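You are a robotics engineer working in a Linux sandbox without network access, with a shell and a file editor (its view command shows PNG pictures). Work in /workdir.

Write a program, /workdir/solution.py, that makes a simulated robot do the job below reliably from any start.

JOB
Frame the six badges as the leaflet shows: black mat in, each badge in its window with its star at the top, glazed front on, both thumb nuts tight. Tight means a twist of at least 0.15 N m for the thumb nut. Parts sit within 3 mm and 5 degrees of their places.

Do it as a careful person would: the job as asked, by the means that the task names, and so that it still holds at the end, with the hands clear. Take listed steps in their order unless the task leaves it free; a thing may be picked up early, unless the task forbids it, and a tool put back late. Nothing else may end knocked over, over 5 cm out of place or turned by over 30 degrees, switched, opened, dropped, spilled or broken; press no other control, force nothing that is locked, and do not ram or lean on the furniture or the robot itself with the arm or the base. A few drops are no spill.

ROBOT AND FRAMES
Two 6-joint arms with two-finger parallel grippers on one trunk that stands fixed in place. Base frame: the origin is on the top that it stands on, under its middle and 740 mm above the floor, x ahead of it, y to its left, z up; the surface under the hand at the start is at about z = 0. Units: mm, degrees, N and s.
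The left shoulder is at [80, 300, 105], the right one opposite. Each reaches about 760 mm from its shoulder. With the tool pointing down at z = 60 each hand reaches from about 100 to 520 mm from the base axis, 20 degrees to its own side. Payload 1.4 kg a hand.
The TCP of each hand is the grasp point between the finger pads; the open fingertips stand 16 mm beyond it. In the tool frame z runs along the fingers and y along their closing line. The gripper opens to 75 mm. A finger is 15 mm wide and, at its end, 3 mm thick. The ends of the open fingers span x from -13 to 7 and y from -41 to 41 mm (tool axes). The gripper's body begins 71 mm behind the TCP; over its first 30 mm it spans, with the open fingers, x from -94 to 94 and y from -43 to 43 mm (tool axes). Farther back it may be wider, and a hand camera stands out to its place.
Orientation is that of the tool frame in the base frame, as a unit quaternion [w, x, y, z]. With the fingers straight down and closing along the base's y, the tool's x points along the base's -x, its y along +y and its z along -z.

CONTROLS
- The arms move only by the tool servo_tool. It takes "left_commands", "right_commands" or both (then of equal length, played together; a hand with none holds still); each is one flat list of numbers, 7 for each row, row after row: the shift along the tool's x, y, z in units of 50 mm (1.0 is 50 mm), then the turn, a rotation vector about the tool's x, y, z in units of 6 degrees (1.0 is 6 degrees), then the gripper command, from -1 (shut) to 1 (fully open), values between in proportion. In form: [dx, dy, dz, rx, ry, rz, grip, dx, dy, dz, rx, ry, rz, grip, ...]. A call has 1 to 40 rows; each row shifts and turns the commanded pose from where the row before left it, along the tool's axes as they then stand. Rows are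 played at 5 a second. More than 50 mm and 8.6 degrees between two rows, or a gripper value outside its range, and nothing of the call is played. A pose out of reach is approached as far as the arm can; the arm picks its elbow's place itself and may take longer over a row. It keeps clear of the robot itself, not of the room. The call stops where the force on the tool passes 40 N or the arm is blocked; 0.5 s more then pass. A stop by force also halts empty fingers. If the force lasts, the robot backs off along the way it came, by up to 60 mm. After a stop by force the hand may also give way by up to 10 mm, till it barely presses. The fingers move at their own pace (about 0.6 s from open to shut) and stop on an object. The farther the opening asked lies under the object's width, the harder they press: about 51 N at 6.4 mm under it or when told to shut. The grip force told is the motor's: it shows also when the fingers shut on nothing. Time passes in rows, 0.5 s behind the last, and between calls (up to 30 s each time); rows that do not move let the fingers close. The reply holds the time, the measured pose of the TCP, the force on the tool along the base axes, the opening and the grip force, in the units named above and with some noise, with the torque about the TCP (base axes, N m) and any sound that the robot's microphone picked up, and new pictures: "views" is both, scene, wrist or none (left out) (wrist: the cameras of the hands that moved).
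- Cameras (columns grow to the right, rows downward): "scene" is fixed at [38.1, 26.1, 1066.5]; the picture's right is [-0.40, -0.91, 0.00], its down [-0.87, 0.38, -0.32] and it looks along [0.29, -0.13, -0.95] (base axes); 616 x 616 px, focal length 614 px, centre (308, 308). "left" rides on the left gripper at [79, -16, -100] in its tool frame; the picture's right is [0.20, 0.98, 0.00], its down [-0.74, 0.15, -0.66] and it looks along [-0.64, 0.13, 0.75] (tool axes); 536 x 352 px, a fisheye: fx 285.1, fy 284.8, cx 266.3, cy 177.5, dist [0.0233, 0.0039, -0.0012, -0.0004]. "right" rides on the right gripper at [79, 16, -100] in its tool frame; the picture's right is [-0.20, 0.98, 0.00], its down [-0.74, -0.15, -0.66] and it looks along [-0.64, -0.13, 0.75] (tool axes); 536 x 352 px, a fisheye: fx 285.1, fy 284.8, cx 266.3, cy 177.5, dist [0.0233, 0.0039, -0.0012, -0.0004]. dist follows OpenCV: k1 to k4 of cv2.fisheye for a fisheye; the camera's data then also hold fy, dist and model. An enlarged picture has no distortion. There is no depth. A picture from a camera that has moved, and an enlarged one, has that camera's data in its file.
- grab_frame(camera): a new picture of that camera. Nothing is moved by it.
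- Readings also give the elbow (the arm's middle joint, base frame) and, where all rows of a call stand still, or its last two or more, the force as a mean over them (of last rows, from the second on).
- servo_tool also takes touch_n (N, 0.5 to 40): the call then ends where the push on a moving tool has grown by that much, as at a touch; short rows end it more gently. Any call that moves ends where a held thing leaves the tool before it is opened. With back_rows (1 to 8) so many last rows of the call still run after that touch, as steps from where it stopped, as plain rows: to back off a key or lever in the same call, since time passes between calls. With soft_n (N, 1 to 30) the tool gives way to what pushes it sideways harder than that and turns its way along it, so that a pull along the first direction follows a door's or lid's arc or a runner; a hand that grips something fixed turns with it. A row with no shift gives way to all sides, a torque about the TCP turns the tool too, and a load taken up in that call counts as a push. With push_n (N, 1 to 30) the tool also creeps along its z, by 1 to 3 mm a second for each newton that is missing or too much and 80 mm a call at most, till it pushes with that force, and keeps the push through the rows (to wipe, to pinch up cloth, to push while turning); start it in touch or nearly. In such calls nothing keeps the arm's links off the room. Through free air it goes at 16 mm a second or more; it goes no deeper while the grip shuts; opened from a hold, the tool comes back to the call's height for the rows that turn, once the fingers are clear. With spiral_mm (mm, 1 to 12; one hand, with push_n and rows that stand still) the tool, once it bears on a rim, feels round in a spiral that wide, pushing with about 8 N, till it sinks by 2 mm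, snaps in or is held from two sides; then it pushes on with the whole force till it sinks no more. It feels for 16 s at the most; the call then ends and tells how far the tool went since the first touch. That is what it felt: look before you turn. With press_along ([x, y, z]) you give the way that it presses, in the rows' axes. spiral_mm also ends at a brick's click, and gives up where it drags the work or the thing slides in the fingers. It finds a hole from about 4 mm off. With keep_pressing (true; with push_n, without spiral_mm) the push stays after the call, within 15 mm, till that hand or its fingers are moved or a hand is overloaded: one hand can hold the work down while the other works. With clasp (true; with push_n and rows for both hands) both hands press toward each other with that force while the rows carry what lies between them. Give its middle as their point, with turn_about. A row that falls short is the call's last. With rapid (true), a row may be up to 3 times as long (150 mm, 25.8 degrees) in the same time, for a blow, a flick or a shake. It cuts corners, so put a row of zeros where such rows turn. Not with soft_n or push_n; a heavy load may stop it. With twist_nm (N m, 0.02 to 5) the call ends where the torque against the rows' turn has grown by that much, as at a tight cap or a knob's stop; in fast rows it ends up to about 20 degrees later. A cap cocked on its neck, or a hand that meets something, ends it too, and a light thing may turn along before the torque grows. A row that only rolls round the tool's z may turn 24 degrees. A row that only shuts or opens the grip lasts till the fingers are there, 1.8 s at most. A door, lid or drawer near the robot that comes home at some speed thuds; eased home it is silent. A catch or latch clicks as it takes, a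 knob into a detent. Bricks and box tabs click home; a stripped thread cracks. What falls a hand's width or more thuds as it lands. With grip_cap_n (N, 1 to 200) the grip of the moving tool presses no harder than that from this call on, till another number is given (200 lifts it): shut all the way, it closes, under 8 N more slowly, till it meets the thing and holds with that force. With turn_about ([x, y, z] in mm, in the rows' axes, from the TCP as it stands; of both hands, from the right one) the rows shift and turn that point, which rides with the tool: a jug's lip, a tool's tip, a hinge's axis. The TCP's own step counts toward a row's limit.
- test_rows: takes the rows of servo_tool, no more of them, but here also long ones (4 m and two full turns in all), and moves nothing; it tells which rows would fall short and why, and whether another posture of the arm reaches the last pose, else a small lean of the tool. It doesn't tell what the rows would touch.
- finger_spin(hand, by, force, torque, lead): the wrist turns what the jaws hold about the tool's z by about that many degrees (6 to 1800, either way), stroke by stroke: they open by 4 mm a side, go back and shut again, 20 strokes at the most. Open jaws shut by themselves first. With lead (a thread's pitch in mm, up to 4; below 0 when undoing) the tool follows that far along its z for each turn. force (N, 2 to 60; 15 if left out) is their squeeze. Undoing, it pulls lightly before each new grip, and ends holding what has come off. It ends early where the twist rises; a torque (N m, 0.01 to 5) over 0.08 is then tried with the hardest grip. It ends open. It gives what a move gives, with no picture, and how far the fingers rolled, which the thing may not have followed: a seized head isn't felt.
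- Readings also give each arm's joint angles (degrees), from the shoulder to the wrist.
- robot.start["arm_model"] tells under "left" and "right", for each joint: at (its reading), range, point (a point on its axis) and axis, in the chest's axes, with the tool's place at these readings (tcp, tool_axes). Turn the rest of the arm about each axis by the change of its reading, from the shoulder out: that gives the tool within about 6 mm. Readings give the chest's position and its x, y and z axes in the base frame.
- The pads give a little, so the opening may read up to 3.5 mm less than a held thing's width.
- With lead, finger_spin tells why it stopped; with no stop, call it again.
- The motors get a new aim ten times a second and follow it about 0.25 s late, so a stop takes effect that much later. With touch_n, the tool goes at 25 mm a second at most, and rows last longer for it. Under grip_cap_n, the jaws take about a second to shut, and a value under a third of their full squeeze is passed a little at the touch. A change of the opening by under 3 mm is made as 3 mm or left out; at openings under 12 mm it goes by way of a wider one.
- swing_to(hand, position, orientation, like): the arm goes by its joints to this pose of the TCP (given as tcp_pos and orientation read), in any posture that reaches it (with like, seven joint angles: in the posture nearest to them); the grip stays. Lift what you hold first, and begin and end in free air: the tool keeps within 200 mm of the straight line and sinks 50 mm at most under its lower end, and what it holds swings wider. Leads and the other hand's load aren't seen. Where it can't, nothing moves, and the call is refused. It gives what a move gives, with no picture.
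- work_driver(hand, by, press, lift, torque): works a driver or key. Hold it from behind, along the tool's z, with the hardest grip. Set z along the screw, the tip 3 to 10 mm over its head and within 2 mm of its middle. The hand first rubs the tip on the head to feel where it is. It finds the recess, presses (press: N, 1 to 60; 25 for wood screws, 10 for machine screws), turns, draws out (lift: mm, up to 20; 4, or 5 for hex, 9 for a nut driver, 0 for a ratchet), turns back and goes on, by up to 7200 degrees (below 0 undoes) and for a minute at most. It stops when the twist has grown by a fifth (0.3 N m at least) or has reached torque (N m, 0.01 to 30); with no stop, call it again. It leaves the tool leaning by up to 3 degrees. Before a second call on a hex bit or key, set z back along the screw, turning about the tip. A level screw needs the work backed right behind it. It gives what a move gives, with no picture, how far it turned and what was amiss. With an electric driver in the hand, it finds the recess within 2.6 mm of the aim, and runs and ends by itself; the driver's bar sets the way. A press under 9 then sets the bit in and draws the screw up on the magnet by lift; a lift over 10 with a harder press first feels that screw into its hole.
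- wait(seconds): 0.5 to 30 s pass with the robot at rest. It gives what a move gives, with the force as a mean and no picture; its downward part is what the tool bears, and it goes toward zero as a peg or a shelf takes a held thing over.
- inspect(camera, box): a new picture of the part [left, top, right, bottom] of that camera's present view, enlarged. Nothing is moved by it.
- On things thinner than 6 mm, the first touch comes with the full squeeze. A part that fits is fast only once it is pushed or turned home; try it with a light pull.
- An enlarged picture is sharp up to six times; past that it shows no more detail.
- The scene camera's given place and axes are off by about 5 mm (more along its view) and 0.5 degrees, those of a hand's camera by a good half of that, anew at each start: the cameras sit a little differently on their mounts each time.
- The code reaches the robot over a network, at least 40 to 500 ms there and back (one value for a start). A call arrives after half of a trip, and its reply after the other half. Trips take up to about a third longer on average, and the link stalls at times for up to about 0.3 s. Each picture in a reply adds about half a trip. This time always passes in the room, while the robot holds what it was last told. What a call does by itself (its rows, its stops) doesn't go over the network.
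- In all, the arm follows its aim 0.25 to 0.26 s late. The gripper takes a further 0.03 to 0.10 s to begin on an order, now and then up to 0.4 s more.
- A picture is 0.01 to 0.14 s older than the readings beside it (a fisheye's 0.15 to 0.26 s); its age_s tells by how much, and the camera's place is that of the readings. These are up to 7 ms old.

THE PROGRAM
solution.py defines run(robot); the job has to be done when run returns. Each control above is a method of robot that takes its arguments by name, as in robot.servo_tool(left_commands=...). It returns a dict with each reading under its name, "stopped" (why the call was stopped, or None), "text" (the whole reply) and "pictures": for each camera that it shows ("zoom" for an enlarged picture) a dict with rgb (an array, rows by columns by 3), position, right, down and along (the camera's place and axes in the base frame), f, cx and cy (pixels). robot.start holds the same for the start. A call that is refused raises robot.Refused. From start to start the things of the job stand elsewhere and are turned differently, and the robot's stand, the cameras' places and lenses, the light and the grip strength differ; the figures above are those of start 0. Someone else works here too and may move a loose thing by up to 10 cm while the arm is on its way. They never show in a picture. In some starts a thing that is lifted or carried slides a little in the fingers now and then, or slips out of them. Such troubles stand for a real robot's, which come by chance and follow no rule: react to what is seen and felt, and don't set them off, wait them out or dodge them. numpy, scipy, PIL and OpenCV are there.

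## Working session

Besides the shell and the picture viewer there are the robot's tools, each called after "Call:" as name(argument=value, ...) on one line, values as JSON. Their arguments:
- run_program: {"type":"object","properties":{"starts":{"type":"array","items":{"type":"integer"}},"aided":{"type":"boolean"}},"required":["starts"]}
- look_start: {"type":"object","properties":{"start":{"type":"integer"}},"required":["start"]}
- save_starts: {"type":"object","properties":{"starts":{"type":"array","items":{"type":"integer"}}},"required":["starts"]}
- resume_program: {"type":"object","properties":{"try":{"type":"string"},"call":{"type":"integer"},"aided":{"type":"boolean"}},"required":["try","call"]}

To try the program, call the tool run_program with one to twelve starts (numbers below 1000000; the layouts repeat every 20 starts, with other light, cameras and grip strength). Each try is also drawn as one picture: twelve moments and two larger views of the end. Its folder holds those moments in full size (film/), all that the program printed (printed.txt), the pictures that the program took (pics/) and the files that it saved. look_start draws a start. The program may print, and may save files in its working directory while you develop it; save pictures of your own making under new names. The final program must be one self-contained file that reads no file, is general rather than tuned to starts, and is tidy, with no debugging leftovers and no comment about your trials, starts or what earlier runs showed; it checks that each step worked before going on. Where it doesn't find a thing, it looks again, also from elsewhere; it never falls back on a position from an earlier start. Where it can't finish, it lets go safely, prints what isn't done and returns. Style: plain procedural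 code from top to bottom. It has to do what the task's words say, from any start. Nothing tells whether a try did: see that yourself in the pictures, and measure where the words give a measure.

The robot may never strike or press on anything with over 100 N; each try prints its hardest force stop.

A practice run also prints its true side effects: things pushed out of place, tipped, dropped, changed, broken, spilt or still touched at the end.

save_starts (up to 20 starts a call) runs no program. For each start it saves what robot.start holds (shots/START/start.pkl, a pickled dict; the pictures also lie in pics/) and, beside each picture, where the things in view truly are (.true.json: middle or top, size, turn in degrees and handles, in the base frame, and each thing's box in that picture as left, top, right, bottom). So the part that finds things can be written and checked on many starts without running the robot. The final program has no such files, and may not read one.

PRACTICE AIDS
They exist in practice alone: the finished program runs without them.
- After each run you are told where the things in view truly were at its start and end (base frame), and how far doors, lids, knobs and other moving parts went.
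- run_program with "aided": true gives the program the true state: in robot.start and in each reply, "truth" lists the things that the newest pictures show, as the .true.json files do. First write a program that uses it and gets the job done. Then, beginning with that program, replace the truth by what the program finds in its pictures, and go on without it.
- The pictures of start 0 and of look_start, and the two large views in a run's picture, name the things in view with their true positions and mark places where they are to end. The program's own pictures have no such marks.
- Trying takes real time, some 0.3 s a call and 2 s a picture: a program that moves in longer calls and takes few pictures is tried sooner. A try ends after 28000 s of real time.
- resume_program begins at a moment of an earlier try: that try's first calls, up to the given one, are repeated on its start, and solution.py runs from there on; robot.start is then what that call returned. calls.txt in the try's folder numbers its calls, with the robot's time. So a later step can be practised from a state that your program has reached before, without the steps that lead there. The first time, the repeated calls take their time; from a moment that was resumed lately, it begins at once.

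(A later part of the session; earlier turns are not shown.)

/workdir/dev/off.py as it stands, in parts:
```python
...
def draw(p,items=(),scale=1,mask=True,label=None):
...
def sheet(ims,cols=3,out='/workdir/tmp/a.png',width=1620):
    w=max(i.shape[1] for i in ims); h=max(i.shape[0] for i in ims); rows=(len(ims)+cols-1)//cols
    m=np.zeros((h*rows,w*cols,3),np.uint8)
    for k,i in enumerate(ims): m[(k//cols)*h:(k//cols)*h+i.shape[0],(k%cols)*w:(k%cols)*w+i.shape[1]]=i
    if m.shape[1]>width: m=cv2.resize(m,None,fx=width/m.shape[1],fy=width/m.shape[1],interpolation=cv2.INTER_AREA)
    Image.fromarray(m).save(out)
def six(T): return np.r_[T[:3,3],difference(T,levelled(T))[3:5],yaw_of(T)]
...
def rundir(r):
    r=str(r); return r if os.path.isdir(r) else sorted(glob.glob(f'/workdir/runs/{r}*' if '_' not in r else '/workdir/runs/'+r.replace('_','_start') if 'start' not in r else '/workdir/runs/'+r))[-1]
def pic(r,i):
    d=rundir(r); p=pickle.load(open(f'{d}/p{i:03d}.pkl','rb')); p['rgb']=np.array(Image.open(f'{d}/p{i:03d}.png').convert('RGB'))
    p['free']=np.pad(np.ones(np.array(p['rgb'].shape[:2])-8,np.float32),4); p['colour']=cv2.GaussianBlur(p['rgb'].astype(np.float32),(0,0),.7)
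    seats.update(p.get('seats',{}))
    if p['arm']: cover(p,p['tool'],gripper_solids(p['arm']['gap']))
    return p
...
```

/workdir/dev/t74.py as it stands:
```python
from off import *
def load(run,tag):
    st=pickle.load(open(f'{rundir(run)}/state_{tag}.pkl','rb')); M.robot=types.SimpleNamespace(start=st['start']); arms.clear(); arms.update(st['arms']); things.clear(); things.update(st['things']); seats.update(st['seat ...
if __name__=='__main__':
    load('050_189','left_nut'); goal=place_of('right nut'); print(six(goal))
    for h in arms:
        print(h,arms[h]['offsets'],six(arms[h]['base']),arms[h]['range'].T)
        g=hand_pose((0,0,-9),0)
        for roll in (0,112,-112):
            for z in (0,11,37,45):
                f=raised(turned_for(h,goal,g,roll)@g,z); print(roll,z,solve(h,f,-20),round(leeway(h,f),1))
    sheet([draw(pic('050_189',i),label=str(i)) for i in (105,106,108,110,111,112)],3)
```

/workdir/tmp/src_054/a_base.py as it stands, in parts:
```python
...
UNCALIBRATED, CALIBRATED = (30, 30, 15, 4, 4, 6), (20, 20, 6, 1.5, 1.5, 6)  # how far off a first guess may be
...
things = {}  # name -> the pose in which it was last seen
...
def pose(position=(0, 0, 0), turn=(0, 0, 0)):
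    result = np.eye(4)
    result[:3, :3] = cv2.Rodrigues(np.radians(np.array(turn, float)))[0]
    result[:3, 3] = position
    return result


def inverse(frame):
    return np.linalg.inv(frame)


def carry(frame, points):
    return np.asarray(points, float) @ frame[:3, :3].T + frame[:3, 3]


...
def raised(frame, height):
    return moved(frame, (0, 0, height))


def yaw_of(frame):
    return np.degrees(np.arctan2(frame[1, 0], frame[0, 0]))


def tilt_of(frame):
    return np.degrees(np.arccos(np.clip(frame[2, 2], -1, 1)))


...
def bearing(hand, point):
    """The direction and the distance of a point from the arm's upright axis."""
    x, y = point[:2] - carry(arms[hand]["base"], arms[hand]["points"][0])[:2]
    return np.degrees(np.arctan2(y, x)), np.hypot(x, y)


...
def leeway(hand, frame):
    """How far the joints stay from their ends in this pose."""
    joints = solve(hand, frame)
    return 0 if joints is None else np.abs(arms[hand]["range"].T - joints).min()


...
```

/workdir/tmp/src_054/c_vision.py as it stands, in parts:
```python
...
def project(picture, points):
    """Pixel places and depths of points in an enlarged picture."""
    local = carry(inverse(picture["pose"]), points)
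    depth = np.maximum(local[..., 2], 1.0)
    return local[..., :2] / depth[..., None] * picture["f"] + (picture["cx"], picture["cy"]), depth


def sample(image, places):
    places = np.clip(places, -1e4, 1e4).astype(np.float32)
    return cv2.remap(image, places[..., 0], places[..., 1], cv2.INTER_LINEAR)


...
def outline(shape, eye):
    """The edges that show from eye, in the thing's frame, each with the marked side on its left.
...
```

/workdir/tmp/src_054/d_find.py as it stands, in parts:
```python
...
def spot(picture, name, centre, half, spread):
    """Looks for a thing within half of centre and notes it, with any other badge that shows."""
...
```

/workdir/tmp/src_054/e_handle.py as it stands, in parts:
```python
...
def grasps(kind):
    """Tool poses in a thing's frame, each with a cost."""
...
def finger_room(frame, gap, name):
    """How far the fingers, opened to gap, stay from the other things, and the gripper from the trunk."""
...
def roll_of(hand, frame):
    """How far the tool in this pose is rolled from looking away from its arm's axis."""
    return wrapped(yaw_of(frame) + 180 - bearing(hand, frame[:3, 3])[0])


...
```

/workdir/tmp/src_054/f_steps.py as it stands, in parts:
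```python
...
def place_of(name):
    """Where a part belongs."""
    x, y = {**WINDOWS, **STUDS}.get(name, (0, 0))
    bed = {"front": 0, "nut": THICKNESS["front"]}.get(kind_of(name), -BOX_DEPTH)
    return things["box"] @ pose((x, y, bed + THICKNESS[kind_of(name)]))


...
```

Call:
run_program(starts=[214,215,216,217,218,219,220,221,222,223,224,225], aided=true)

```text
start 214: the program ran to its end; ended at 1393 s after 656 calls; force stops 0; side effects: none; picture: runs/054_start214/film.png
truly, at the start (base frame, mm): window mat middle [459.0, -202.0, 21.0], turned -90.0 degrees; glazed front middle [439.0, 318.0, 27.0], turned -90.0 degrees; red souvenir badge middle [275.0, -202.0, 20.0], turned -55.0 degrees; yellow souvenir badge middle [345.0, -272.0, 20.0], turned -140.0 degrees; green souvenir badge middle [275.0, -132.0, 20.0], turned -70.0 degrees; blue souvenir badge middle [345.0, -132.0, 20.0], turned -115.0 degrees; purple souvenir badge middle [275.0, -272.0, 20.0], turned -30.0 degrees; orange souvenir badge middle [345.0, -202.0, 20.0], turned -130.0 degrees; thumb nut middle [292.0, 275.0, 16.0], turned -90.0 degrees; thumb nut middle [292.0, 355.0, 16.0], turned -90.0 degrees; badge frame work board middle [387.0, 60.0, 10.0], turned -90.0 degrees; shadow box middle [342.0, 60.0, 30.0], turned -90.0 degrees; badge frame leaflet middle [642.0, 60.0, 133.0], turned -90.0 degrees
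truly, at the end (base frame, mm): window mat middle [341.0, 60.0, 17.0], turned -90.0 degrees; glazed front middle [341.0, 60.0, 35.0], turned -90.0 degrees; red souvenir badge middle [373.0, 120.0, 19.0], turned -90.0 degrees; yellow souvenir badge middle [373.0, 59.0, 19.0], turned -90.0 degrees; green souvenir badge middle [372.0, -2.0, 19.0], turned -91.0 degrees; blue souvenir badge middle [312.0, 120.0, 19.0], turned -90.0 degrees; purple souvenir badge middle [311.0, 60.0, 19.0], turned -91.0 degrees; orange souvenir badge middle [310.0, -1.0, 19.0], turned -90.0 degrees; thumb nut middle [341.0, -46.0, 55.0], turned 132.0 degrees; thumb nut middle [341.0, 164.0, 55.0], turned 158.0 degrees; shadow box middle [341.0, 59.0, 30.0], turned -90.0 degrees; badge frame work board middle [387.0, 60.0, 10.0], turned -90.0 degrees
Trouble: induced drop.
Trouble: induced drop.
Trouble: induced drop.
Trouble: induced drop.
Trouble: induced drop.
Trouble: induced drop.
Trouble: induced drop.
Trouble: not on its stud.
The badges are framed.

start 215: the program ran to its end; ended at 1395 s after 672 calls; force stops 0; side effects: none; picture: runs/054_start215/film.png
truly, at the start (base frame, mm): window mat middle [459.0, -202.0, 21.0], turned -90.0 degrees; glazed front middle [439.0, 318.0, 27.0], turned -90.0 degrees; red souvenir badge middle [275.0, -202.0, 20.0], turned -55.0 degrees; yellow souvenir badge middle [345.0, -272.0, 20.0], turned -140.0 degrees; green souvenir badge middle [275.0, -132.0, 20.0], turned -70.0 degrees; blue souvenir badge middle [345.0, -132.0, 20.0], turned -115.0 degrees; purple souvenir badge middle [275.0, -272.0, 20.0], turned -30.0 degrees; orange souvenir badge middle [345.0, -202.0, 20.0], turned -130.0 degrees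; thumb nut middle [292.0, 275.0, 16.0], turned -90.0 degrees; thumb nut middle [292.0, 355.0, 16.0], turned -90.0 degrees; badge frame work board middle [387.0, 60.0, 10.0], turned -90.0 degrees; shadow box middle [342.0, 60.0, 30.0], turned -90.0 degrees; badge frame leaflet middle [642.0, 60.0, 133.0], turned -90.0 degrees
truly, at the end (base frame, mm): window mat middle [343.0, 59.0, 17.0], turned -90.0 degrees; glazed front middle [343.0, 60.0, 35.0], turned -90.0 degrees; red souvenir badge middle [375.0, 121.0, 19.0], turned -90.0 degrees; yellow souvenir badge middle [373.0, 59.0, 19.0], turned -91.0 degrees; green souvenir badge middle [375.0, -2.0, 19.0], turned -92.0 degrees; blue souvenir badge middle [311.0, 120.0, 19.0], turned -90.0 degrees; purple souvenir badge middle [312.0, 60.0, 19.0], turned -89.0 degrees; orange souvenir badge middle [312.0, -1.0, 19.0], turned -91.0 degrees; thumb nut middle [342.0, -45.0, 55.0], turned 63.0 degrees; thumb nut middle [342.0, 165.0, 55.0], turned -180.0 degrees; shadow box middle [342.0, 60.0, 30.0], turned -90.0 degrees; badge frame work board middle [387.0, 60.0, 10.0], turned -90.0 degrees
Trouble: induced drop.
Trouble: induced drop.
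Trouble: induced drop.
Trouble: induced drop.
Trouble: induced drop.
Trouble: induced drop.
The badges are framed.

start 216: the program ran to its end; ended at 1254 s after 614 calls; force stops 0; side effects: none; picture: runs/054_start216/film.png
truly, at the start (base frame, mm): window mat middle [459.0, -202.0, 21.0], turned -90.0 degrees; glazed front middle [439.0, 318.0, 27.0], turned -90.0 degrees; red souvenir badge middle [275.0, -202.0, 20.0], turned -55.0 degrees; yellow souvenir badge middle [345.0, -272.0, 20.0], turned -140.0 degrees; green souvenir badge middle [275.0, -132.0, 20.0], turned -70.0 degrees; blue souvenir badge middle [345.0, -132.0, 20.0], turned -115.0 degrees; purple souvenir badge middle [275.0, -272.0, 20.0], turned -30.0 degrees; orange souvenir badge middle [345.0, -202.0, 20.0], turned -130.0 degrees; thumb nut middle [292.0, 275.0, 16.0], turned -90.0 degrees; thumb nut middle [292.0, 355.0, 16.0], turned -90.0 degrees; badge frame work board middle [387.0, 60.0, 10.0], turned -90.0 degrees; shadow box middle [342.0, 60.0, 30.0], turned -90.0 degrees; badge frame leaflet middle [642.0, 60.0, 133.0], turned -90.0 degrees
truly, at the end (base frame, mm): window mat middle [342.0, 61.0, 17.0], turned -90.0 degrees; glazed front middle [343.0, 60.0, 35.0], turned -90.0 degrees; red souvenir badge middle [373.0, 121.0, 19.0], turned -91.0 degrees; yellow souvenir badge middle [374.0, 61.0, 19.0], turned -90.0 degrees; green souvenir badge middle [373.0, 1.0, 19.0], turned -91.0 degrees; blue souvenir badge middle [311.0, 122.0, 19.0], turned -89.0 degrees; purple souvenir badge middle [311.0, 62.0, 19.0], turned -90.0 degrees; orange souvenir badge middle [311.0, 0.0, 19.0], turned -90.0 degrees; thumb nut middle [342.0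, 165.0, 55.0], turned -91.0 degrees; thumb nut middle [342.0, -45.0, 55.0], turned -152.0 degrees; shadow box middle [342.0, 60.0, 30.0], turned -90.0 degrees; badge frame work board middle [387.0, 60.0, 10.0], turned -90.0 degrees
Trouble: induced drop.
Trouble: a move was stopped: stopped in row 1 (right hand): the held thing left the tool; the commanded pose is now the measured one.
Trouble: a move was stopped: stopped in row 9 (right hand): the held thing left the tool; the commanded pose is now the measured one.
Trouble: induced drop.
Trouble: induced drop.
Trouble: induced drop.
Trouble: a move was stopped: stopped in row 6 (left hand): the held thing left the tool; the commanded pose is now the measured one.
Trouble: induced drop.
Trouble: induced drop.
The badges are framed.

start 217: the program ran to its end; ended at 1267 s after 617 calls; force stops 0; side effects: none; picture: runs/054_start217/film.png
truly, at the start (base frame, mm): window mat middle [459.0, -202.0, 21.0], turned -90.0 degrees; glazed front middle [439.0, 318.0, 27.0], turned -90.0 degrees; red souvenir badge middle [275.0, -202.0, 20.0], turned -55.0 degrees; yellow souvenir badge middle [345.0, -272.0, 20.0], turned -140.0 degrees; green souvenir badge middle [275.0, -132.0, 20.0], turned -70.0 degrees; blue souvenir badge middle [345.0, -132.0, 20.0], turned -115.0 degrees; purple souvenir badge middle [275.0, -272.0, 20.0], turned -30.0 degrees; orange souvenir badge middle [345.0, -202.0, 20.0], turned -130.0 degrees; thumb nut middle [292.0, 275.0, 16.0], turned -90.0 degrees; thumb nut middle [292.0, 355.0, 16.0], turned -90.0 degrees; badge frame work board middle [387.0, 60.0, 10.0], turned -90.0 degrees; shadow box middle [342.0, 60.0, 30.0], turned -90.0 degrees;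 badge frame leaflet middle [642.0, 60.0, 133.0], turned -90.0 degrees
truly, at the end (base frame, mm): window mat middle [342.0, 60.0, 17.0], turned -90.0 degrees; glazed front middle [343.0, 61.0, 35.0], turned -90.0 degrees; red souvenir badge middle [373.0, 121.0, 19.0], turned -90.0 degrees; yellow souvenir badge middle [374.0, 61.0, 19.0], turned -91.0 degrees; green souvenir badge middle [373.0, 0.0, 19.0], turned -90.0 degrees; blue souvenir badge middle [312.0, 122.0, 19.0], turned -90.0 degrees; purple souvenir badge middle [311.0, 60.0, 19.0], turned -89.0 degrees; orange souvenir badge middle [311.0, -1.0, 19.0], turned -89.0 degrees; thumb nut middle [342.0, -45.0, 55.0], turned -43.0 degrees; thumb nut middle [342.0, 165.0, 55.0], turned -147.0 degrees; shadow box middle [342.0, 60.0, 30.0], turned -90.0 degrees; badge frame work board middle [387.0, 60.0, 10.0], turned -90.0 degrees
Trouble: induced drop.
Trouble: induced drop.
Trouble: induced drop.
Trouble: induced drop.
Trouble: induced drop.
Trouble: induced drop.
The badges are framed.

start 218: the program ran to its end; ended at 930 s after 464 calls; force stops 0; side effects: none; picture: runs/054_start218/film.png
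truly, at the start (base frame, mm): window mat middle [459.0, -202.0, 21.0], turned -90.0 degrees; glazed front middle [439.0, 318.0, 27.0], turned -90.0 degrees; red souvenir badge middle [275.0, -202.0, 20.0], turned -55.0 degrees; yellow souvenir badge middle [345.0, -272.0, 20.0], turned -140.0 degrees; green souvenir badge middle [275.0, -132.0, 20.0], turned -70.0 degrees; blue souvenir badge middle [345.0, -132.0, 20.0], turned -115.0 degrees; purple souvenir badge middle [275.0, -272.0, 20.0], turned -30.0 degrees; orange souvenir badge middle [345.0, -202.0, 20.0], turned -130.0 degrees; thumb nut middle [292.0, 275.0, 16.0], turned -90.0 degrees; thumb nut middle [292.0, 355.0, 16.0], turned -90.0 degrees; badge frame work board middle [387.0, 60.0, 10.0], turned -90.0 degrees; shadow box middle [342.0, 60.0, 30.0], turned -90.0 degrees; badge frame leaflet middle [642.0, 60.0, 133.0], turned -90.0 degrees
truly, at the end (base frame, mm): window mat middle [341.0, 61.0, 17.0], turned -90.0 degrees; glazed front middle [384.0, 148.0, 47.0], turned -91.0 degrees; red souvenir badge middle [372.0, 121.0, 19.0], turned -91.0 degrees; yellow souvenir badge middle [372.0, 61.0, 19.0], turned -88.0 degrees; green souvenir badge middle [372.0, 0.0, 19.0], turned -90.0 degrees; blue souvenir badge middle [310.0, 122.0, 19.0], turned -91.0 degrees; purple souvenir badge middle [311.0, 61.0, 19.0], turned -91.0 degrees; orange souvenir badge middle [310.0, -1.0, 19.0], turned -90.0 degrees; thumb nut middle [292.0, 275.0, 16.0], turned -90.0 degrees; thumb nut middle [292.0, 355.0, 16.0], turned -90.0 degrees; shadow box middle [341.0, 60.0, 30.0], turned -90.0 degrees; badge frame work board middle [387.0, 60.0, 10.0], turned -90.0 degrees
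Trouble: induced drop.
Trouble: induced drop.
Trouble: induced drop.
Trouble: no hand reaches the front.
Trouble: no hand reaches the front.
Trouble: no hand reaches the front.
Trouble: no hand reaches the front.
Trouble: no hand reaches the front.
Trouble: no hand reaches the front.
Trouble: no hand reaches the front.
Not done: the glazed front, the left nut, the right nut, the last check.

start 219: the program ran to its end; ended at 1471 s after 699 calls; force stops 0; side effects: none; picture: runs/054_start219/film.png
truly, at the start (base frame, mm): window mat middle [459.0, -202.0, 21.0], turned -90.0 degrees; glazed front middle [439.0, 318.0, 27.0], turned -90.0 degrees; red souvenir badge middle [275.0, -202.0, 20.0], turned -55.0 degrees; yellow souvenir badge middle [345.0, -272.0, 20.0], turned -140.0 degrees; green souvenir badge middle [275.0, -132.0, 20.0], turned -70.0 degrees; blue souvenir badge middle [345.0, -132.0, 20.0], turned -115.0 degrees; purple souvenir badge middle [275.0, -272.0, 20.0], turned -30.0 degrees; orange souvenir badge middle [345.0, -202.0, 20.0], turned -130.0 degrees; thumb nut middle [292.0, 275.0, 16.0], turned -90.0 degrees; thumb nut middle [292.0, 355.0, 16.0], turned -90.0 degrees; badge frame work board middle [387.0, 60.0, 10.0], turned -90.0 degrees; shadow box middle [342.0, 60.0, 30.0], turned -90.0 degrees; badge frame leaflet middle [642.0, 60.0, 133.0], turned -90.0 degrees
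truly, at the end (base frame, mm): window mat middle [341.0, 60.0, 17.0], turned -90.0 degrees; glazed front middle [342.0, 59.0, 35.0], turned -90.0 degrees; red souvenir badge middle [372.0, 120.0, 19.0], turned -90.0 degrees; yellow souvenir badge middle [372.0, 59.0, 19.0], turned -90.0 degrees; green souvenir badge middle [371.0, -1.0, 19.0], turned -92.0 degrees; blue souvenir badge middle [310.0, 121.0, 19.0], turned -90.0 degrees; purple souvenir badge middle [311.0, 59.0, 19.0], turned -90.0 degrees; orange souvenir badge middle [310.0, -2.0, 19.0], turned -91.0 degrees; thumb nut middle [341.0, -46.0, 55.0], turned -137.0 degrees; thumb nut middle [341.0, 164.0, 55.0], turned 119.0 degrees; shadow box middle [341.0, 59.0, 30.0], turned -90.0 degrees; badge frame work board middle [387.0, 60.0, 10.0], turned -90.0 degrees
Trouble: induced drop.
Trouble: induced drop.
Trouble: a move was stopped: stopped in row 3 (right hand): the held thing left the tool; the commanded pose is now the measured one.
Trouble: a move was stopped: stopped in row 5 (left hand): the held thing left the tool; the commanded pose is now the measured one.
Trouble: induced drop.
Trouble: induced drop.
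Trouble: a move was stopped: stopped in row 5 (left hand): the held thing left the tool; the commanded pose is now the measured one.
Trouble: induced drop.
The badges are framed.

start 220: the program ran to its end; ended at 1277 s after 609 calls; force stops 0; side effects: none; picture: runs/054_start220/film.png
truly, at the start (base frame, mm): window mat middle [459.0, -252.0, 21.0], turned -90.0 degrees; glazed front middle [439.0, 268.0, 27.0], turned -90.0 degrees; red souvenir badge middle [275.0, -252.0, 20.0], turned -55.0 degrees; yellow souvenir badge middle [345.0, -322.0, 20.0], turned -140.0 degrees; green souvenir badge middle [275.0, -182.0, 20.0], turned -70.0 degrees; blue souvenir badge middle [345.0, -182.0, 20.0], turned -115.0 degrees; purple souvenir badge middle [275.0, -322.0, 20.0], turned -30.0 degrees; orange souvenir badge middle [345.0, -252.0, 20.0], turned -130.0 degrees; thumb nut middle [292.0, 225.0, 16.0], turned -90.0 degrees; thumb nut middle [292.0, 305.0, 16.0], turned -90.0 degrees; badge frame work board middle [387.0, 10.0, 10.0], turned -90.0 degrees; shadow box middle [342.0, 10.0, 30.0], turned -90.0 degrees; badge frame leaflet middle [647.0, 21.0, 133.0], turned -89.0 degrees
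truly, at the end (base frame, mm): window mat middle [341.0, 11.0, 17.0], turned -90.0 degrees; glazed front middle [341.0, 11.0, 35.0], turned -90.0 degrees; red souvenir badge middle [372.0, 71.0, 19.0], turned -91.0 degrees; yellow souvenir badge middle [372.0, 11.0, 19.0], turned -89.0 degrees; green souvenir badge middle [372.0, -50.0, 19.0], turned -90.0 degrees; blue souvenir badge middle [310.0, 73.0, 19.0], turned -90.0 degrees; purple souvenir badge middle [311.0, 11.0, 19.0], turned -90.0 degrees; orange souvenir badge middle [311.0, -50.0, 19.0], turned -91.0 degrees; thumb nut middle [341.0, -94.0, 55.0], turned 56.0 degrees; thumb nut middle [341.0, 116.0, 55.0], turned -6.0 degrees; shadow box middle [341.0, 11.0, 30.0], turned -90.0 degrees; badge frame work board middle [387.0, 10.0, 10.0], turned -90.0 degrees
Trouble: induced drop.
Trouble: induced drop.
Trouble: induced drop.
Trouble: induced drop.
Trouble: induced drop.
The badges are framed.

start 221: the program ran to its end; ended at 1588 s after 763 calls; force stops 0; side effects: none; picture: runs/054_start221/film.png
truly, at the start (base frame, mm): window mat middle [409.0, -252.0, 21.0], turned -90.0 degrees; glazed front middle [389.0, 268.0, 27.0], turned -90.0 degrees; red souvenir badge middle [225.0, -252.0, 20.0], turned -55.0 degrees; yellow souvenir badge middle [295.0, -322.0, 20.0], turned -140.0 degrees; green souvenir badge middle [225.0, -182.0, 20.0], turned -70.0 degrees; blue souvenir badge middle [295.0, -182.0, 20.0], turned -115.0 degrees; purple souvenir badge middle [225.0, -322.0, 20.0], turned -30.0 degrees; orange souvenir badge middle [295.0, -252.0, 20.0], turned -130.0 degrees; thumb nut middle [242.0, 225.0, 16.0], turned -90.0 degrees; thumb nut middle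 [242.0, 305.0, 16.0], turned -90.0 degrees; badge frame work board middle [337.0, 10.0, 10.0], turned -90.0 degrees; shadow box middle [292.0, 10.0, 30.0], turned -90.0 degrees; badge frame leaflet middle [597.0, 37.0, 133.0], turned -91.0 degrees
truly, at the end (base frame, mm): window mat middle [291.0, 10.0, 17.0], turned -90.0 degrees; glazed front middle [292.0, 10.0, 35.0], turned -90.0 degrees; red souvenir badge middle [322.0, 70.0, 19.0], turned -92.0 degrees; yellow souvenir badge middle [322.0, 10.0, 19.0], turned -90.0 degrees; green souvenir badge middle [323.0, -52.0, 19.0], turned -89.0 degrees; blue souvenir badge middle [260.0, 71.0, 19.0], turned -90.0 degrees; purple souvenir badge middle [261.0, 10.0, 19.0], turned -90.0 degrees; orange souvenir badge middle [261.0, -51.0, 19.0], turned -90.0 degrees; thumb nut middle [292.0, 115.0, 55.0], turned 36.0 degrees; thumb nut middle [291.0, -95.0, 55.0], turned 134.0 degrees; shadow box middle [291.0, 10.0, 30.0], turned -90.0 degrees; badge frame work board middle [337.0, 10.0, 10.0], turned -90.0 degrees
Trouble: induced drop.
Trouble: induced drop.
Trouble: induced drop.
Trouble: induced drop.
Trouble: the left hand did not arrive.
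Trouble: induced drop.
Trouble: a move was stopped: stopped in row 5 (left hand): the held thing left the tool; the commanded pose is now the measured one.
Trouble: induced drop.
Trouble: not on its stud.
The badges are framed.

start 222: the program ran to its end; ended at 1716 s after 753 calls; force stops 0; side effects: none; picture: runs/054_start222/film.png
truly, at the start (base frame, mm): window mat middle [459.0, -202.0, 21.0], turned -90.0 degrees; glazed front middle [439.0, 318.0, 27.0], turned -90.0 degrees; red souvenir badge middle [275.0, -202.0, 20.0], turned -55.0 degrees; yellow souvenir badge middle [345.0, -272.0, 20.0], turned -140.0 degrees; green souvenir badge middle [275.0, -132.0, 20.0], turned -70.0 degrees; blue souvenir badge middle [345.0, -132.0, 20.0], turned -115.0 degrees; purple souvenir badge middle [275.0, -272.0, 20.0], turned -30.0 degrees; orange souvenir badge middle [345.0, -202.0, 20.0], turned -130.0 degrees; thumb nut middle [292.0, 275.0, 16.0], turned -90.0 degrees; thumb nut middle [292.0, 355.0, 16.0], turned -90.0 degrees; badge frame work board middle [387.0, 60.0, 10.0], turned -90.0 degrees; shadow box middle [342.0, 60.0, 30.0], turned -90.0 degrees; badge frame leaflet middle [649.0, 7.0, 133.0], turned -90.0 degrees
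truly, at the end (base frame, mm): window mat middle [342.0, 60.0, 17.0], turned -90.0 degrees; glazed front middle [343.0, 60.0, 35.0], turned -90.0 degrees; red souvenir badge middle [373.0, 120.0, 19.0], turned -89.0 degrees; yellow souvenir badge middle [373.0, 60.0, 19.0], turned -90.0 degrees; green souvenir badge middle [374.0, -2.0, 19.0], turned -90.0 degrees; blue souvenir badge middle [311.0, 121.0, 19.0], turned -91.0 degrees; purple souvenir badge middle [312.0, 59.0, 19.0], turned -90.0 degrees; orange souvenir badge middle [312.0, -1.0, 19.0], turned -90.0 degrees; thumb nut middle [342.0, -45.0, 55.0], turned 60.0 degrees; thumb nut middle [342.0, 165.0, 55.0], turned 104.0 degrees; shadow box middle [342.0, 60.0, 30.0], turned -90.0 degrees; badge frame work board middle [387.0, 60.0, 10.0], turned -90.0 degrees
Trouble: induced drop.
Trouble: induced drop.
Trouble: induced drop.
Trouble: the fingers missed the purple.
Trouble: induced drop.
Trouble: induced drop.
Trouble: induced drop.
Trouble: induced drop.
The badges are framed.

start 223: the program ran to its end; ended at 1991 s after 905 calls; force stops 0; side effects: none; picture: runs/054_start223/film.png
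truly, at the start (base frame, mm): window mat middle [459.0, -102.0, 21.0], turned -90.0 degrees; glazed front middle [439.0, 418.0, 27.0], turned -90.0 degrees; red souvenir badge middle [275.0, -102.0, 20.0], turned -55.0 degrees; yellow souvenir badge middle [345.0, -172.0, 20.0], turned -140.0 degrees; green souvenir badge middle [275.0, -32.0, 20.0], turned -70.0 degrees; blue souvenir badge middle [345.0, -32.0, 20.0], turned -115.0 degrees; purple souvenir badge middle [275.0, -172.0, 20.0], turned -30.0 degrees; orange souvenir badge middle [345.0, -102.0, 20.0], turned -130.0 degrees; thumb nut middle [292.0, 375.0, 16.0], turned -90.0 degrees; thumb nut middle [292.0, 455.0, 16.0], turned -90.0 degrees; badge frame work board middle [387.0, 160.0, 10.0], turned -90.0 degrees; shadow box middle [342.0, 160.0, 30.0], turned -90.0 degrees; badge frame leaflet middle [644.0, 150.0, 133.0], turned -91.0 degrees
truly, at the end (base frame, mm): window mat middle [342.0, 160.0, 17.0], turned -90.0 degrees; glazed front middle [342.0, 159.0, 35.0], turned -90.0 degrees; red souvenir badge middle [373.0, 221.0, 19.0], turned -91.0 degrees; yellow souvenir badge middle [372.0, 160.0, 19.0], turned -91.0 degrees; green souvenir badge middle [372.0, 99.0, 19.0], turned -91.0 degrees; blue souvenir badge middle [310.0, 222.0, 19.0], turned -90.0 degrees; purple souvenir badge middle [310.0, 160.0, 19.0], turned -93.0 degrees; orange souvenir badge middle [310.0, 99.0, 19.0], turned -90.0 degrees; thumb nut middle [342.0, 264.0, 55.0], turned -146.0 degrees; thumb nut middle [342.0, 54.0, 55.0], turned 74.0 degrees; shadow box middle [342.0, 159.0, 30.0], turned -90.0 degrees; badge frame work board middle [387.0, 160.0, 10.0], turned -90.0 degrees; badge frame leaflet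 middle [644.0, 150.0, 133.0], turned -91.0 degrees
Trouble: induced drop.
Trouble: the orange could not be picked up.
Trouble: induced drop.
Trouble: induced drop.
Trouble: induced drop.
Trouble: induced drop.
Trouble: induced drop.
The badges are framed.

start 224: the program ran to its end; ended at 1248 s after 614 calls; force stops 0; side effects: none; picture: runs/054_start224/film.png
truly, at the start (base frame, mm): window mat middle [459.0, -202.0, 21.0], turned -90.0 degrees; glazed front middle [439.0, 318.0, 27.0], turned -90.0 degrees; red souvenir badge middle [275.0, -202.0, 20.0], turned -55.0 degrees; yellow souvenir badge middle [345.0, -272.0, 20.0], turned -140.0 degrees; green souvenir badge middle [275.0, -132.0, 20.0], turned -70.0 degrees; blue souvenir badge middle [345.0, -132.0, 20.0], turned -115.0 degrees; purple souvenir badge middle [275.0, -272.0, 20.0], turned -30.0 degrees; orange souvenir badge middle [345.0, -202.0, 20.0], turned -130.0 degrees; thumb nut middle [292.0, 275.0, 16.0], turned -90.0 degrees; thumb nut middle [292.0, 355.0, 16.0], turned -90.0 degrees; badge frame work board middle [387.0, 60.0, 10.0], turned -90.0 degrees; shadow box middle [342.0, 60.0, 30.0], turned -90.0 degrees; badge frame leaflet middle [642.0, 28.0, 133.0], turned -90.0 degrees
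truly, at the end (base frame, mm): window mat middle [343.0, 60.0, 17.0], turned -90.0 degrees; glazed front middle [343.0, 59.0, 35.0], turned -90.0 degrees; red souvenir badge middle [374.0, 121.0, 19.0], turned -89.0 degrees; yellow souvenir badge middle [374.0, 61.0, 19.0], turned -90.0 degrees; green souvenir badge middle [374.0, 0.0, 19.0], turned -91.0 degrees; blue souvenir badge middle [312.0, 120.0, 19.0], turned -91.0 degrees; purple souvenir badge middle [312.0, 61.0, 19.0], turned -90.0 degrees; orange souvenir badge middle [313.0, 0.0, 19.0], turned -91.0 degrees; thumb nut middle [343.0, -45.0, 55.0], turned -152.0 degrees; thumb nut middle [342.0, 165.0, 55.0], turned -56.0 degrees; shadow box middle [342.0, 60.0, 30.0], turned -90.0 degrees; badge frame work board middle [387.0, 60.0, 10.0], turned -90.0 degrees
Trouble: induced drop.
Trouble: induced drop.
Trouble: the red is not where it was.
Trouble: induced drop.
Trouble: induced drop.
Trouble: induced drop.
Trouble: induced drop.
Trouble: induced drop.
The badges are framed.

start 225: the program ran to its end; ended at 2311 s after 1086 calls; force stops 0; side effects: none; picture: runs/054_start225/film.png
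truly, at the start (base frame, mm): window mat middle [459.0, -102.0, 21.0], turned -90.0 degrees; glazed front middle [439.0, 418.0, 27.0], turned -90.0 degrees; red souvenir badge middle [275.0, -102.0, 20.0], turned -55.0 degrees; yellow souvenir badge middle [345.0, -172.0, 20.0], turned -140.0 degrees; green souvenir badge middle [275.0, -32.0, 20.0], turned -70.0 degrees; blue souvenir badge middle [345.0, -32.0, 20.0], turned -115.0 degrees; purple souvenir badge middle [275.0, -172.0, 20.0], turned -30.0 degrees; orange souvenir badge middle [345.0, -102.0, 20.0], turned -130.0 degrees; thumb nut middle [292.0, 375.0, 16.0], turned -90.0 degrees; thumb nut middle [292.0, 455.0, 16.0], turned -90.0 degrees; badge frame work board middle [387.0, 160.0, 10.0], turned -90.0 degrees; shadow box middle [342.0, 160.0, 30.0], turned -90.0 degrees; badge frame leaflet middle [642.0, 160.0, 133.0], turned -90.0 degrees
truly, at the end (base frame, mm): window mat middle [342.0, 160.0, 17.0], turned -90.0 degrees; glazed front middle [385.0, 269.0, 47.0], turned -90.0 degrees; red souvenir badge middle [373.0, 222.0, 19.0], turned -92.0 degrees; yellow souvenir badge middle [373.0, 160.0, 19.0], turned -90.0 degrees; green souvenir badge middle [374.0, 99.0, 19.0], turned -90.0 degrees; blue souvenir badge middle [312.0, 222.0, 19.0], turned -90.0 degrees; purple souvenir badge middle [311.0, 160.0, 19.0], turned -90.0 degrees; orange souvenir badge middle [312.0, 99.0, 19.0], turned -91.0 degrees; thumb nut middle [292.0, 375.0, 16.0], turned -90.0 degrees; thumb nut middle [292.0, 455.0, 16.0], turned -90.0 degrees; shadow box middle [343.0, 161.0, 30.0], turned -90.0 degrees; badge frame work board middle [387.0, 160.0, 10.0], turned -90.0 degrees; badge frame leaflet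 middle [642.0, 160.0, 133.0], turned -90.0 degrees
Trouble: induced drop.
Trouble: induced drop.
Trouble: induced drop.
Trouble: no hand reaches the front.
Trouble: no hand reaches the front.
Trouble: no hand reaches the front.
Trouble: no hand reaches the front.
Trouble: the front could not be picked up.
Trouble: no hand reaches the front.
Trouble: the front could not be picked up.
Not done: the glazed front, the left nut, the right nut, the last check.
```

```bash
cd /workdir; for s in 218 225; do sed -n '/DROP front/,$p' runs/054_start$s/log.txt | grep -vE '  fit | gap | sink |  settle |grip .*None|> lower|> look_again' | cut -c1-160 | head -34; echo; done
```

```text
[333  661s] DROP front share 0.66 tilt 0 at [296.42 157.27  90.81]
[333  661s] XX put_front induced drop
[333  661s] == checkpoint mishap4 real 726
[336  666s] > search front
[339  671s]   spot 83 front False 
[341  675s]   spot 84 front True [385.7  153.49  48.36   0.81  14.41  -1.09]
[343  680s]   spot 85 front True [303.57  52.93  35.17  -1.15   1.57  89.57]
[344  680s] TRUTH glazed front [384.0, 148.0, 47.0] yaw -91.0 tilt 14
[344  680s] > find_box_again False
[346  684s]   spot 86 box True [339.51  72.44  26.53   0.15  -0.04   0.65]
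[346  684s] > put_front
[346  684s]   misplacement front -> [-38.13 -22.15  -6.15  -0.06   2.55  88.82]
[346  684s]   choose_grasp front [339.5   72.4   41.53   0.15  -0.04   0.65] None -> left [ -75.    0.    7.    0. -180.   90.]
[346  684s] > pick_up left front [ -75.    0.    7.    0. -180.   90.]
[349  691s]   spot 87 front False 
[349  691s] > search front
[352  696s]   spot 88 front False 
[354  701s]   spot 89 front True [385.9  153.63  47.82   0.88  14.37  -1.04]
[356  705s]   spot 90 front False 
[358  710s]   spot 91 front False 
[359  710s]   spot 92 front False 
[361  715s]   spot 93 front False 
[363  718s]   spot 94 front False 
[365  722s]   spot 95 front False 
[367  726s]   spot 96 front True [381.51 161.27  53.49   0.85  14.92  -0.49]
[367  726s]   choose_grasp front [339.5   72.4   41.53   0.15  -0.04   0.65] None -> None
[367  726s] > relay front
[367  726s] XX relay no hand reaches the front
[367  726s] == checkpoint mishap5 real 808
[368  728s] > find_box_again False
[370  731s]   spot 97 box True [338.12  71.54  26.7   -0.02   0.26   0.57]
[370  731s] > put_front
[370  731s] > search front
[372  736s]   spot 98 front True [385.8  153.59  48.14   0.87  14.39  -1.05]

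[351  736s] DROP front share 0.57 tilt 0 at [301.37 268.64  91.32]
[351  736s] XX put_front induced drop
[351  736s] == checkpoint mishap5 real 800
[354  741s] > search front
[357  746s]   spot 91 front True [381.66 271.18  54.28   0.67  14.91   0.44]
[358  746s] TRUTH glazed front [385.0, 269.0, 47.0] yaw -90.0 tilt 15
[358  746s] > find_box_again False
[360  751s]   spot 92 box True [337.55 160.    26.79  -0.21   0.27   0.38]
[360  751s] > put_front
[360  751s]   misplacement front -> [ 43.12 108.03  12.37   0.47  14.67  -0.18]
[360  751s]   choose_grasp front [337.62 160.06  41.79  -0.21   0.27   0.38] None -> None
[360  751s] > relay front
[360  751s] XX relay no hand reaches the front
[360  751s] == checkpoint mishap6 real 818
[361  754s] > find_box_again False
[363  755s]   spot 93 box True [337.81 161.3   26.73   0.05   0.17   0.28]
[363  755s] > put_front
[363  755s] > search front
[365  760s]   spot 94 front True [380.36 269.14  44.11   0.05  14.86  -0.18]
[367  765s]   spot 95 front False 
[369  769s]   spot 96 front True [380.52 269.61  43.45   0.09  14.54  -0.39]
[371  774s]   spot 97 front False 
[373  778s]   spot 98 front False 
[375  782s]   spot 99 front False 
[377  786s]   spot 100 front True [329.03 298.53  60.3    0.13  -5.09  89.31]
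[377  786s]   choose_grasp front [337.86 161.29  41.73   0.05   0.17   0.28] None -> left [ -75.    0.    7.    0. -180.   90.]
[377  786s] > pick_up left front [ -75.    0.    7.    0. -180.   90.]
[380  794s]   spot 101 front False 
[380  794s] > search front
[383  798s]   spot 102 front False 
[385  802s]   spot 103 front True [380.3  269.04  44.25   0.04  14.88  -0.18]
[387  807s]   spot 104 front False 
[389  811s]   spot 105 front True [380.32 269.24  44.02   0.04  14.71  -0.25]
[391  816s]   spot 106 front False 
```

```bash
cd /workdir; cat > dev/t82.py <<'E'
from t74 import *
sheet([draw(pic('054_218',i),label='218 '+str(i)) for i in (83,84,85,96)]+[draw(pic('054_225',i),label='225 '+str(i)) for i in (91,94,95,100)],4)
load('054_218','mishap5'); F=pose((384,148,54),(0,14.4,0)); things['front']=F; goal=place_of('front')
print(six(things['box']))
for cost,g in grasps('front'):
    st=F@g; en=goal@g
    for h in arms:
        if abs(roll_of(h,st))<130: print(h,cost,six(g)[:2],round(yaw_of(g)),'roll',round(roll_of(h,st)),round(roll_of(h,en)),'dist',round(bearing(h,st[:3,3])[1]),round(bearing(h,en[:3,3])[1]),[round(leeway(h,raised(e,z))) for e in (st,en) for z in (30,0)],round(finger_room(st,40,'front')))
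E
cd dev; python3 t82.py
```

```text
[339.51  72.44  26.53   0.15  -0.04   0.65]
left 0 [-75.  -0.] -90 roll 120 136 dist 319 327 [0, 4, 0, 0] 63
right 0 [-75.  -0.] -90 roll 31 31 dist 501 411 [0, 0, 6, 13] 63
left 4 [-75.    -1.12] -90 roll 119 136 dist 319 328 [0, 2, 0, 0] 62
right 4 [-75.    -1.12] -90 roll 30 31 dist 500 410 [0, 0, 12, 19] 62
left 8 [-75.    -2.23] -90 roll 118 137 dist 320 328 [0, 0, 0, 0] 61
right 8 [-75.    -2.23] -90 roll 29 31 dist 499 409 [0, 0, 18, 25] 61
left 12 [-75.    -3.33] -90 roll 117 137 dist 320 329 [0, 0, 0, 0] 61
right 12 [-75.    -3.33] -90 roll 28 31 dist 498 408 [0, 0, 24, 30] 61
left 16 [-75.    -4.41] -90 roll 116 137 dist 321 330 [0, 0, 0, 0] 60
right 16 [-75.    -4.41] -90 roll 27 31 dist 497 407 [0, 0, 29, 35] 60
left 20 [-75.    -5.47] -90 roll 115 137 dist 321 331 [0, 0, 0, 0] 59
right 20 [-75.    -5.47] -90 roll 26 31 dist 496 406 [0, 0, 34, 41] 59
left 0 [-75.   0.] 90 roll -60 -44 dist 319 327 [0, 2, 16, 23] 63
left 4 [-75.     1.12] 90 roll -60 -44 dist 318 326 [0, 4, 20, 26] 62
left 8 [-75.     2.23] 90 roll -59 -44 dist 317 325 [0, 6, 23, 30] 61
left 12 [-75.     3.33] 90 roll -58 -44 dist 317 324 [0, 8, 27, 33] 61
left 16 [-75.     4.41] 90 roll -57 -44 dist 316 324 [3, 10, 30, 37] 60
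left 20 [-75.     5.47] 90 roll -56 -44 dist 316 323 [5, 12, 33, 40] 59
left 20 [75. -0.] -90 roll 110 122 dist 451 444 [0, 0, 0, 0] 12
right 20 [75. -0.] -90 roll 43 46 dist 588 504 [0, 0, 0, 0] 12
left 24 [75.   -1.12] -90 roll 110 122 dist 451 444 [0, 0, 0, 0] 11
right 24 [75.   -1.12] -90 roll 42 46 dist 588 503 [0, 0, 0, 0] 11
left 28 [75.   -2.23] -90 roll 109 122 dist 451 445 [0, 0, 0, 0] 10
right 28 [75.   -2.23] -90 roll 41 46 dist 587 503 [0, 0, 0, 0] 10
left 32 [75.   -3.33] -90 roll 108 122 dist 452 446 [0, 0, 0, 0] 9
right 32 [75.   -3.33] -90 roll 40 46 dist 586 502 [0, 0, 0, 0] 9
left 36 [75.   -4.41] -90 roll 107 123 dist 452 446 [0, 0, 0, 0] 8
right 36 [75.   -4.41] -90 roll 39 46 dist 585 501 [0, 0, 0, 6] 8
left 40 [75.   -5.47] -90 roll 106 123 dist 452 447 [0, 0, 0, 0] 8
right 40 [75.   -5.47] -90 roll 38 46 dist 584 500 [0, 0, 6, 15] 8
left 20 [75.  0.] 90 roll -70 -58 dist 451 444 [0, 0, 0, 7] 12
left 24 [75.    1.12] 90 roll -69 -58 dist 450 443 [0, 0, 4, 11] 11
left 28 [75.    2.23] 90 roll -68 -58 dist 450 443 [0, 0, 8, 15] 10
left 32 [75.    3.33] 90 roll -67 -58 dist 449 442 [0, 0, 12, 19] 9
left 36 [75.    4.41] 90 roll -66 -58 dist 449 442 [0, 0, 16, 22] 8
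left 40 [75.    5.47] 90 roll -65 -59 dist 449 441 [0, 0, 19, 26] 8
```

View /workdir/tmp/a.png

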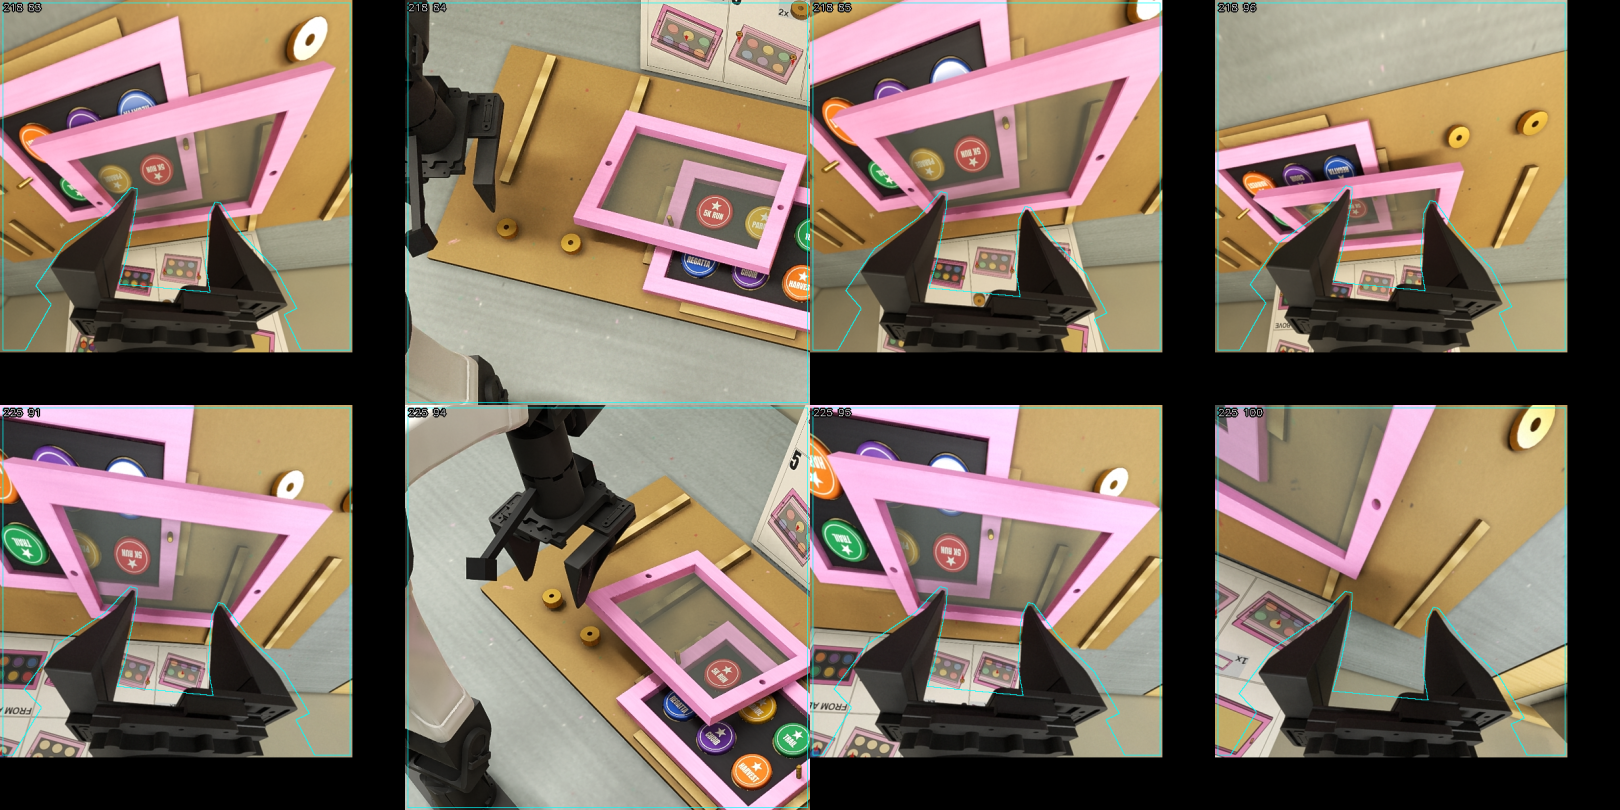

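```bash
cd /workdir; grep -h "TRUTH glazed\|TRUTH window" runs/054_start*/log.txt runs/034_start*/log.txt runs/028_start*/log.txt | cut -c12-100 | sort -k2,2 | awk '{printf "%s | ", $0; if (NR%2==0) print ""}'; cat > dev/t87.py <<'E'
from t74 import *
import re
from multiprocessing import Pool
def jobs():
    out=[]
    for run,true in (('054_218',(385.5,153,54)),('054_225',(383,270,54))):
        L=open(rundir(run)+'/log.txt').read(); L=L[L.index('DROP front'):]
        for m in re.finditer(r'spot (\d+) front (\w+)',L):
            i=int(m.group(1)); p=pic(run,i)
            if p['cam']=='scene': continue
            T=pose(true,(0,14.6,0)); e=outline('front',carry(inverse(T),p['pose'][:3,3])); u=project(p,carry(T,e[:,:3]))[0][None]
            vis=(sample(p['free'],u)[0]>.99).mean()
            key=(run,)+tuple(np.round(p['pose'][:3,3]/25).astype(int))
            if vis>.4 and sum(o[4]==key for o in out)<3: out.append((run,i,true,vis,key))
    return out
def go(j):
    run,i,true,vis,_=j; p=pic(run,i); things.clear(); things['box']=p['things']['box']
    t=time.time(); ok=spot(p,'front',np.r_[true[:2],34]+(-20,10,0),110,CALIBRATED)
    good=ok and np.linalg.norm(things['front'][:2,3]-true[:2])<15 and abs(tilt_of(things['front'])-14.6)<4
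    return run[-3:],i,round(vis,2),'good' if good else 'WRONG' if ok else 'miss',round(time.time()-t,1)
if __name__=='__main__':
    J=jobs()
    with Pool(8) as P: R=P.map(go,J)
    print(*R); print({k:sum(r[3]==k for r in R) for k in ('good','WRONG','miss')})
E
cd dev; python3 t87.py
```

```text
 TRUTH glazed front [284.0, 55.0, 56.0] yaw -91.0 tilt 16 |  TRUTH glazed front [333.0, 69.0, 56.0] yaw -88.0 tilt 16 | 
 TRUTH glazed front [335.0, 136.0, 47.0] yaw -91.0 tilt 15 |  TRUTH glazed front [338.0, 11.0, 47.0] yaw -92.0 tilt 6 | 
 TRUTH glazed front [338.0, 18.0, 57.0] yaw -89.0 tilt 16 |  TRUTH glazed front [338.0, 62.0, 57.0] yaw -90.0 tilt 16 | 
 TRUTH glazed front [342.0, 54.0, 58.0] yaw -92.0 tilt 0 |  TRUTH glazed front [365.0, 268.0, 43.0] yaw -90.0 tilt 8 | 
 TRUTH glazed front [366.0, 227.0, 51.0] yaw -90.0 tilt 10 |  TRUTH glazed front [372.0, 133.0, 50.0] yaw -90.0 tilt 16 | 
 TRUTH glazed front [384.0, 148.0, 47.0] yaw -91.0 tilt 14 |  TRUTH glazed front [384.0, 175.0, 47.0] yaw -90.0 tilt 15 | 
 TRUTH glazed front [385.0, 269.0, 47.0] yaw -90.0 tilt 15 |  TRUTH glazed front [393.0, 211.0, 44.0] yaw -89.0 tilt 11 | 
 TRUTH glazed front [401.0, 183.0, 41.0] yaw -90.0 tilt 10 |  TRUTH glazed front [405.0, 250.0, 40.0] yaw -90.0 tilt 12 | 
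 TRUTH glazed front [408.0, 247.0, 40.0] yaw -90.0 tilt 10 |  TRUTH glazed front [418.0, 372.0, 43.0] yaw -90.0 tilt 8 | 
 TRUTH glazed front [419.0, 264.0, 43.0] yaw -91.0 tilt 11 |  TRUTH glazed front [419.0, 352.0, 39.0] yaw -90.0 tilt 10 | 
 TRUTH glazed front [445.0, 316.0, 27.0] yaw -90.0 tilt 0 |  TRUTH window mat [299.0, 57.0, 28.0] yaw -86.0 tilt 6 | 
 TRUTH window mat [330.0, -33.0, 29.0] yaw -84.0 tilt 0 |  TRUTH window mat [337.0, 60.0, 23.0] yaw -90.0 tilt 6 | 
 TRUTH window mat [342.0, 10.0, 17.0] yaw -90.0 tilt 0 |  TRUTH window mat [343.0, -76.0, 38.0] yaw -93.0 tilt 16 | 
 TRUTH window mat [343.0, 45.0, 37.0] yaw -92.0 tilt 11 |  TRUTH window mat [344.0, 57.0, 29.0] yaw -86.0 tilt 0 | 
 TRUTH window mat [346.0, 155.0, 29.0] yaw -89.0 tilt 0 |  TRUTH window mat [346.0, 65.0, 29.0] yaw -86.0 tilt 0 | 
 TRUTH window mat [360.0, -113.0, 28.0] yaw -88.0 tilt 2 |  TRUTH window mat [361.0, 105.0, 29.0] yaw -90.0 tilt 0 | 
 TRUTH window mat [365.0, -90.0, 27.0] yaw -93.0 tilt 4 |  TRUTH window mat [380.0, -12.0, 41.0] yaw -91.0 tilt 16 | 
 TRUTH window mat [382.0, -28.0, 29.0] yaw -89.0 tilt 0 |  TRUTH window mat [386.0, -43.0, 29.0] yaw -89.0 tilt 0 | 
 TRUTH window mat [390.0, 46.0, 29.0] yaw -90.0 tilt 0 |  TRUTH window mat [408.0, -65.0, 28.0] yaw -92.0 tilt 2 | 
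('218', 83, np.float64(0.84), 'miss', 3.9) ('218', 85, np.float64(0.9), 'WRONG', 8.8) ('218', 88, np.float64(0.54), 'miss', 5.1) ('218', 90, np.float64(0.9), 'miss', 5.5) ('218', 96, np.float64(0.62), 'good', 5.5) ('218', 99, np.float64(0.91), 'good', 5.1) ('218', 101, np.float64(0.56), 'miss', 5.6) ('218', 109, np.float64(0.62), 'good', 5.4) ('218', 112, np.float64(0.92), 'miss', 5.7) ('218', 118, np.float64(0.6), 'good', 5.4) ('218', 137, np.float64(0.41), 'good', 5.3) ('218', 138, np.float64(0.56), 'miss', 5.4) ('225', 91, np.float64(0.87), 'good', 3.4) ('225', 95, np.float64(0.89), 'good', 4.2) ('225', 97, np.float64(0.88), 'miss', 5.2) ('225', 100, np.float64(0.42), 'WRONG', 8.8) ('225', 101, np.float64(0.63), 'WRONG', 5.6) ('225', 102, np.float64(0.79), 'miss', 5.4) ('225', 104, np.float64(0.88), 'miss', 5.4) ('225', 108, np.float64(0.41), 'good', 5.0) ('225', 109, np.float64(0.41), 'WRONG', 9.2) ('225', 110, np.float64(0.62), 'WRONG', 3.9) ('225', 111, np.float64(0.8), 'miss', 6.8) ('225', 118, np.float64(0.41), 'WRONG', 6.8) ('225', 119, np.float64(0.63), 'WRONG', 5.3) ('225', 120, np.float64(0.79), 'miss', 6.2) ('225', 135, np.float64(0.4), 'good', 5.7) ('225', 144, np.float64(0.41), 'good', 5.2) ('225', 171, np.float64(0.64), 'WRONG', 5.5) ('225', 191, np.float64(0.61), 'WRONG', 6.1) ('225', 209, np.float64(0.89), 'miss', 5.4) ('225', 220, np.float64(0.88), 'good', 3.4) ('225', 288, np.float64(0.57), 'WRONG', 4.4) ('225', 323, np.float64(0.42), 'WRONG', 2.5) ('225', 341, np.float64(0.9), 'good', 2.6) ('225', 347, np.float64(0.65), 'miss', 1.5)
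{'good': 12, 'WRONG': 11, 'miss': 13}
```

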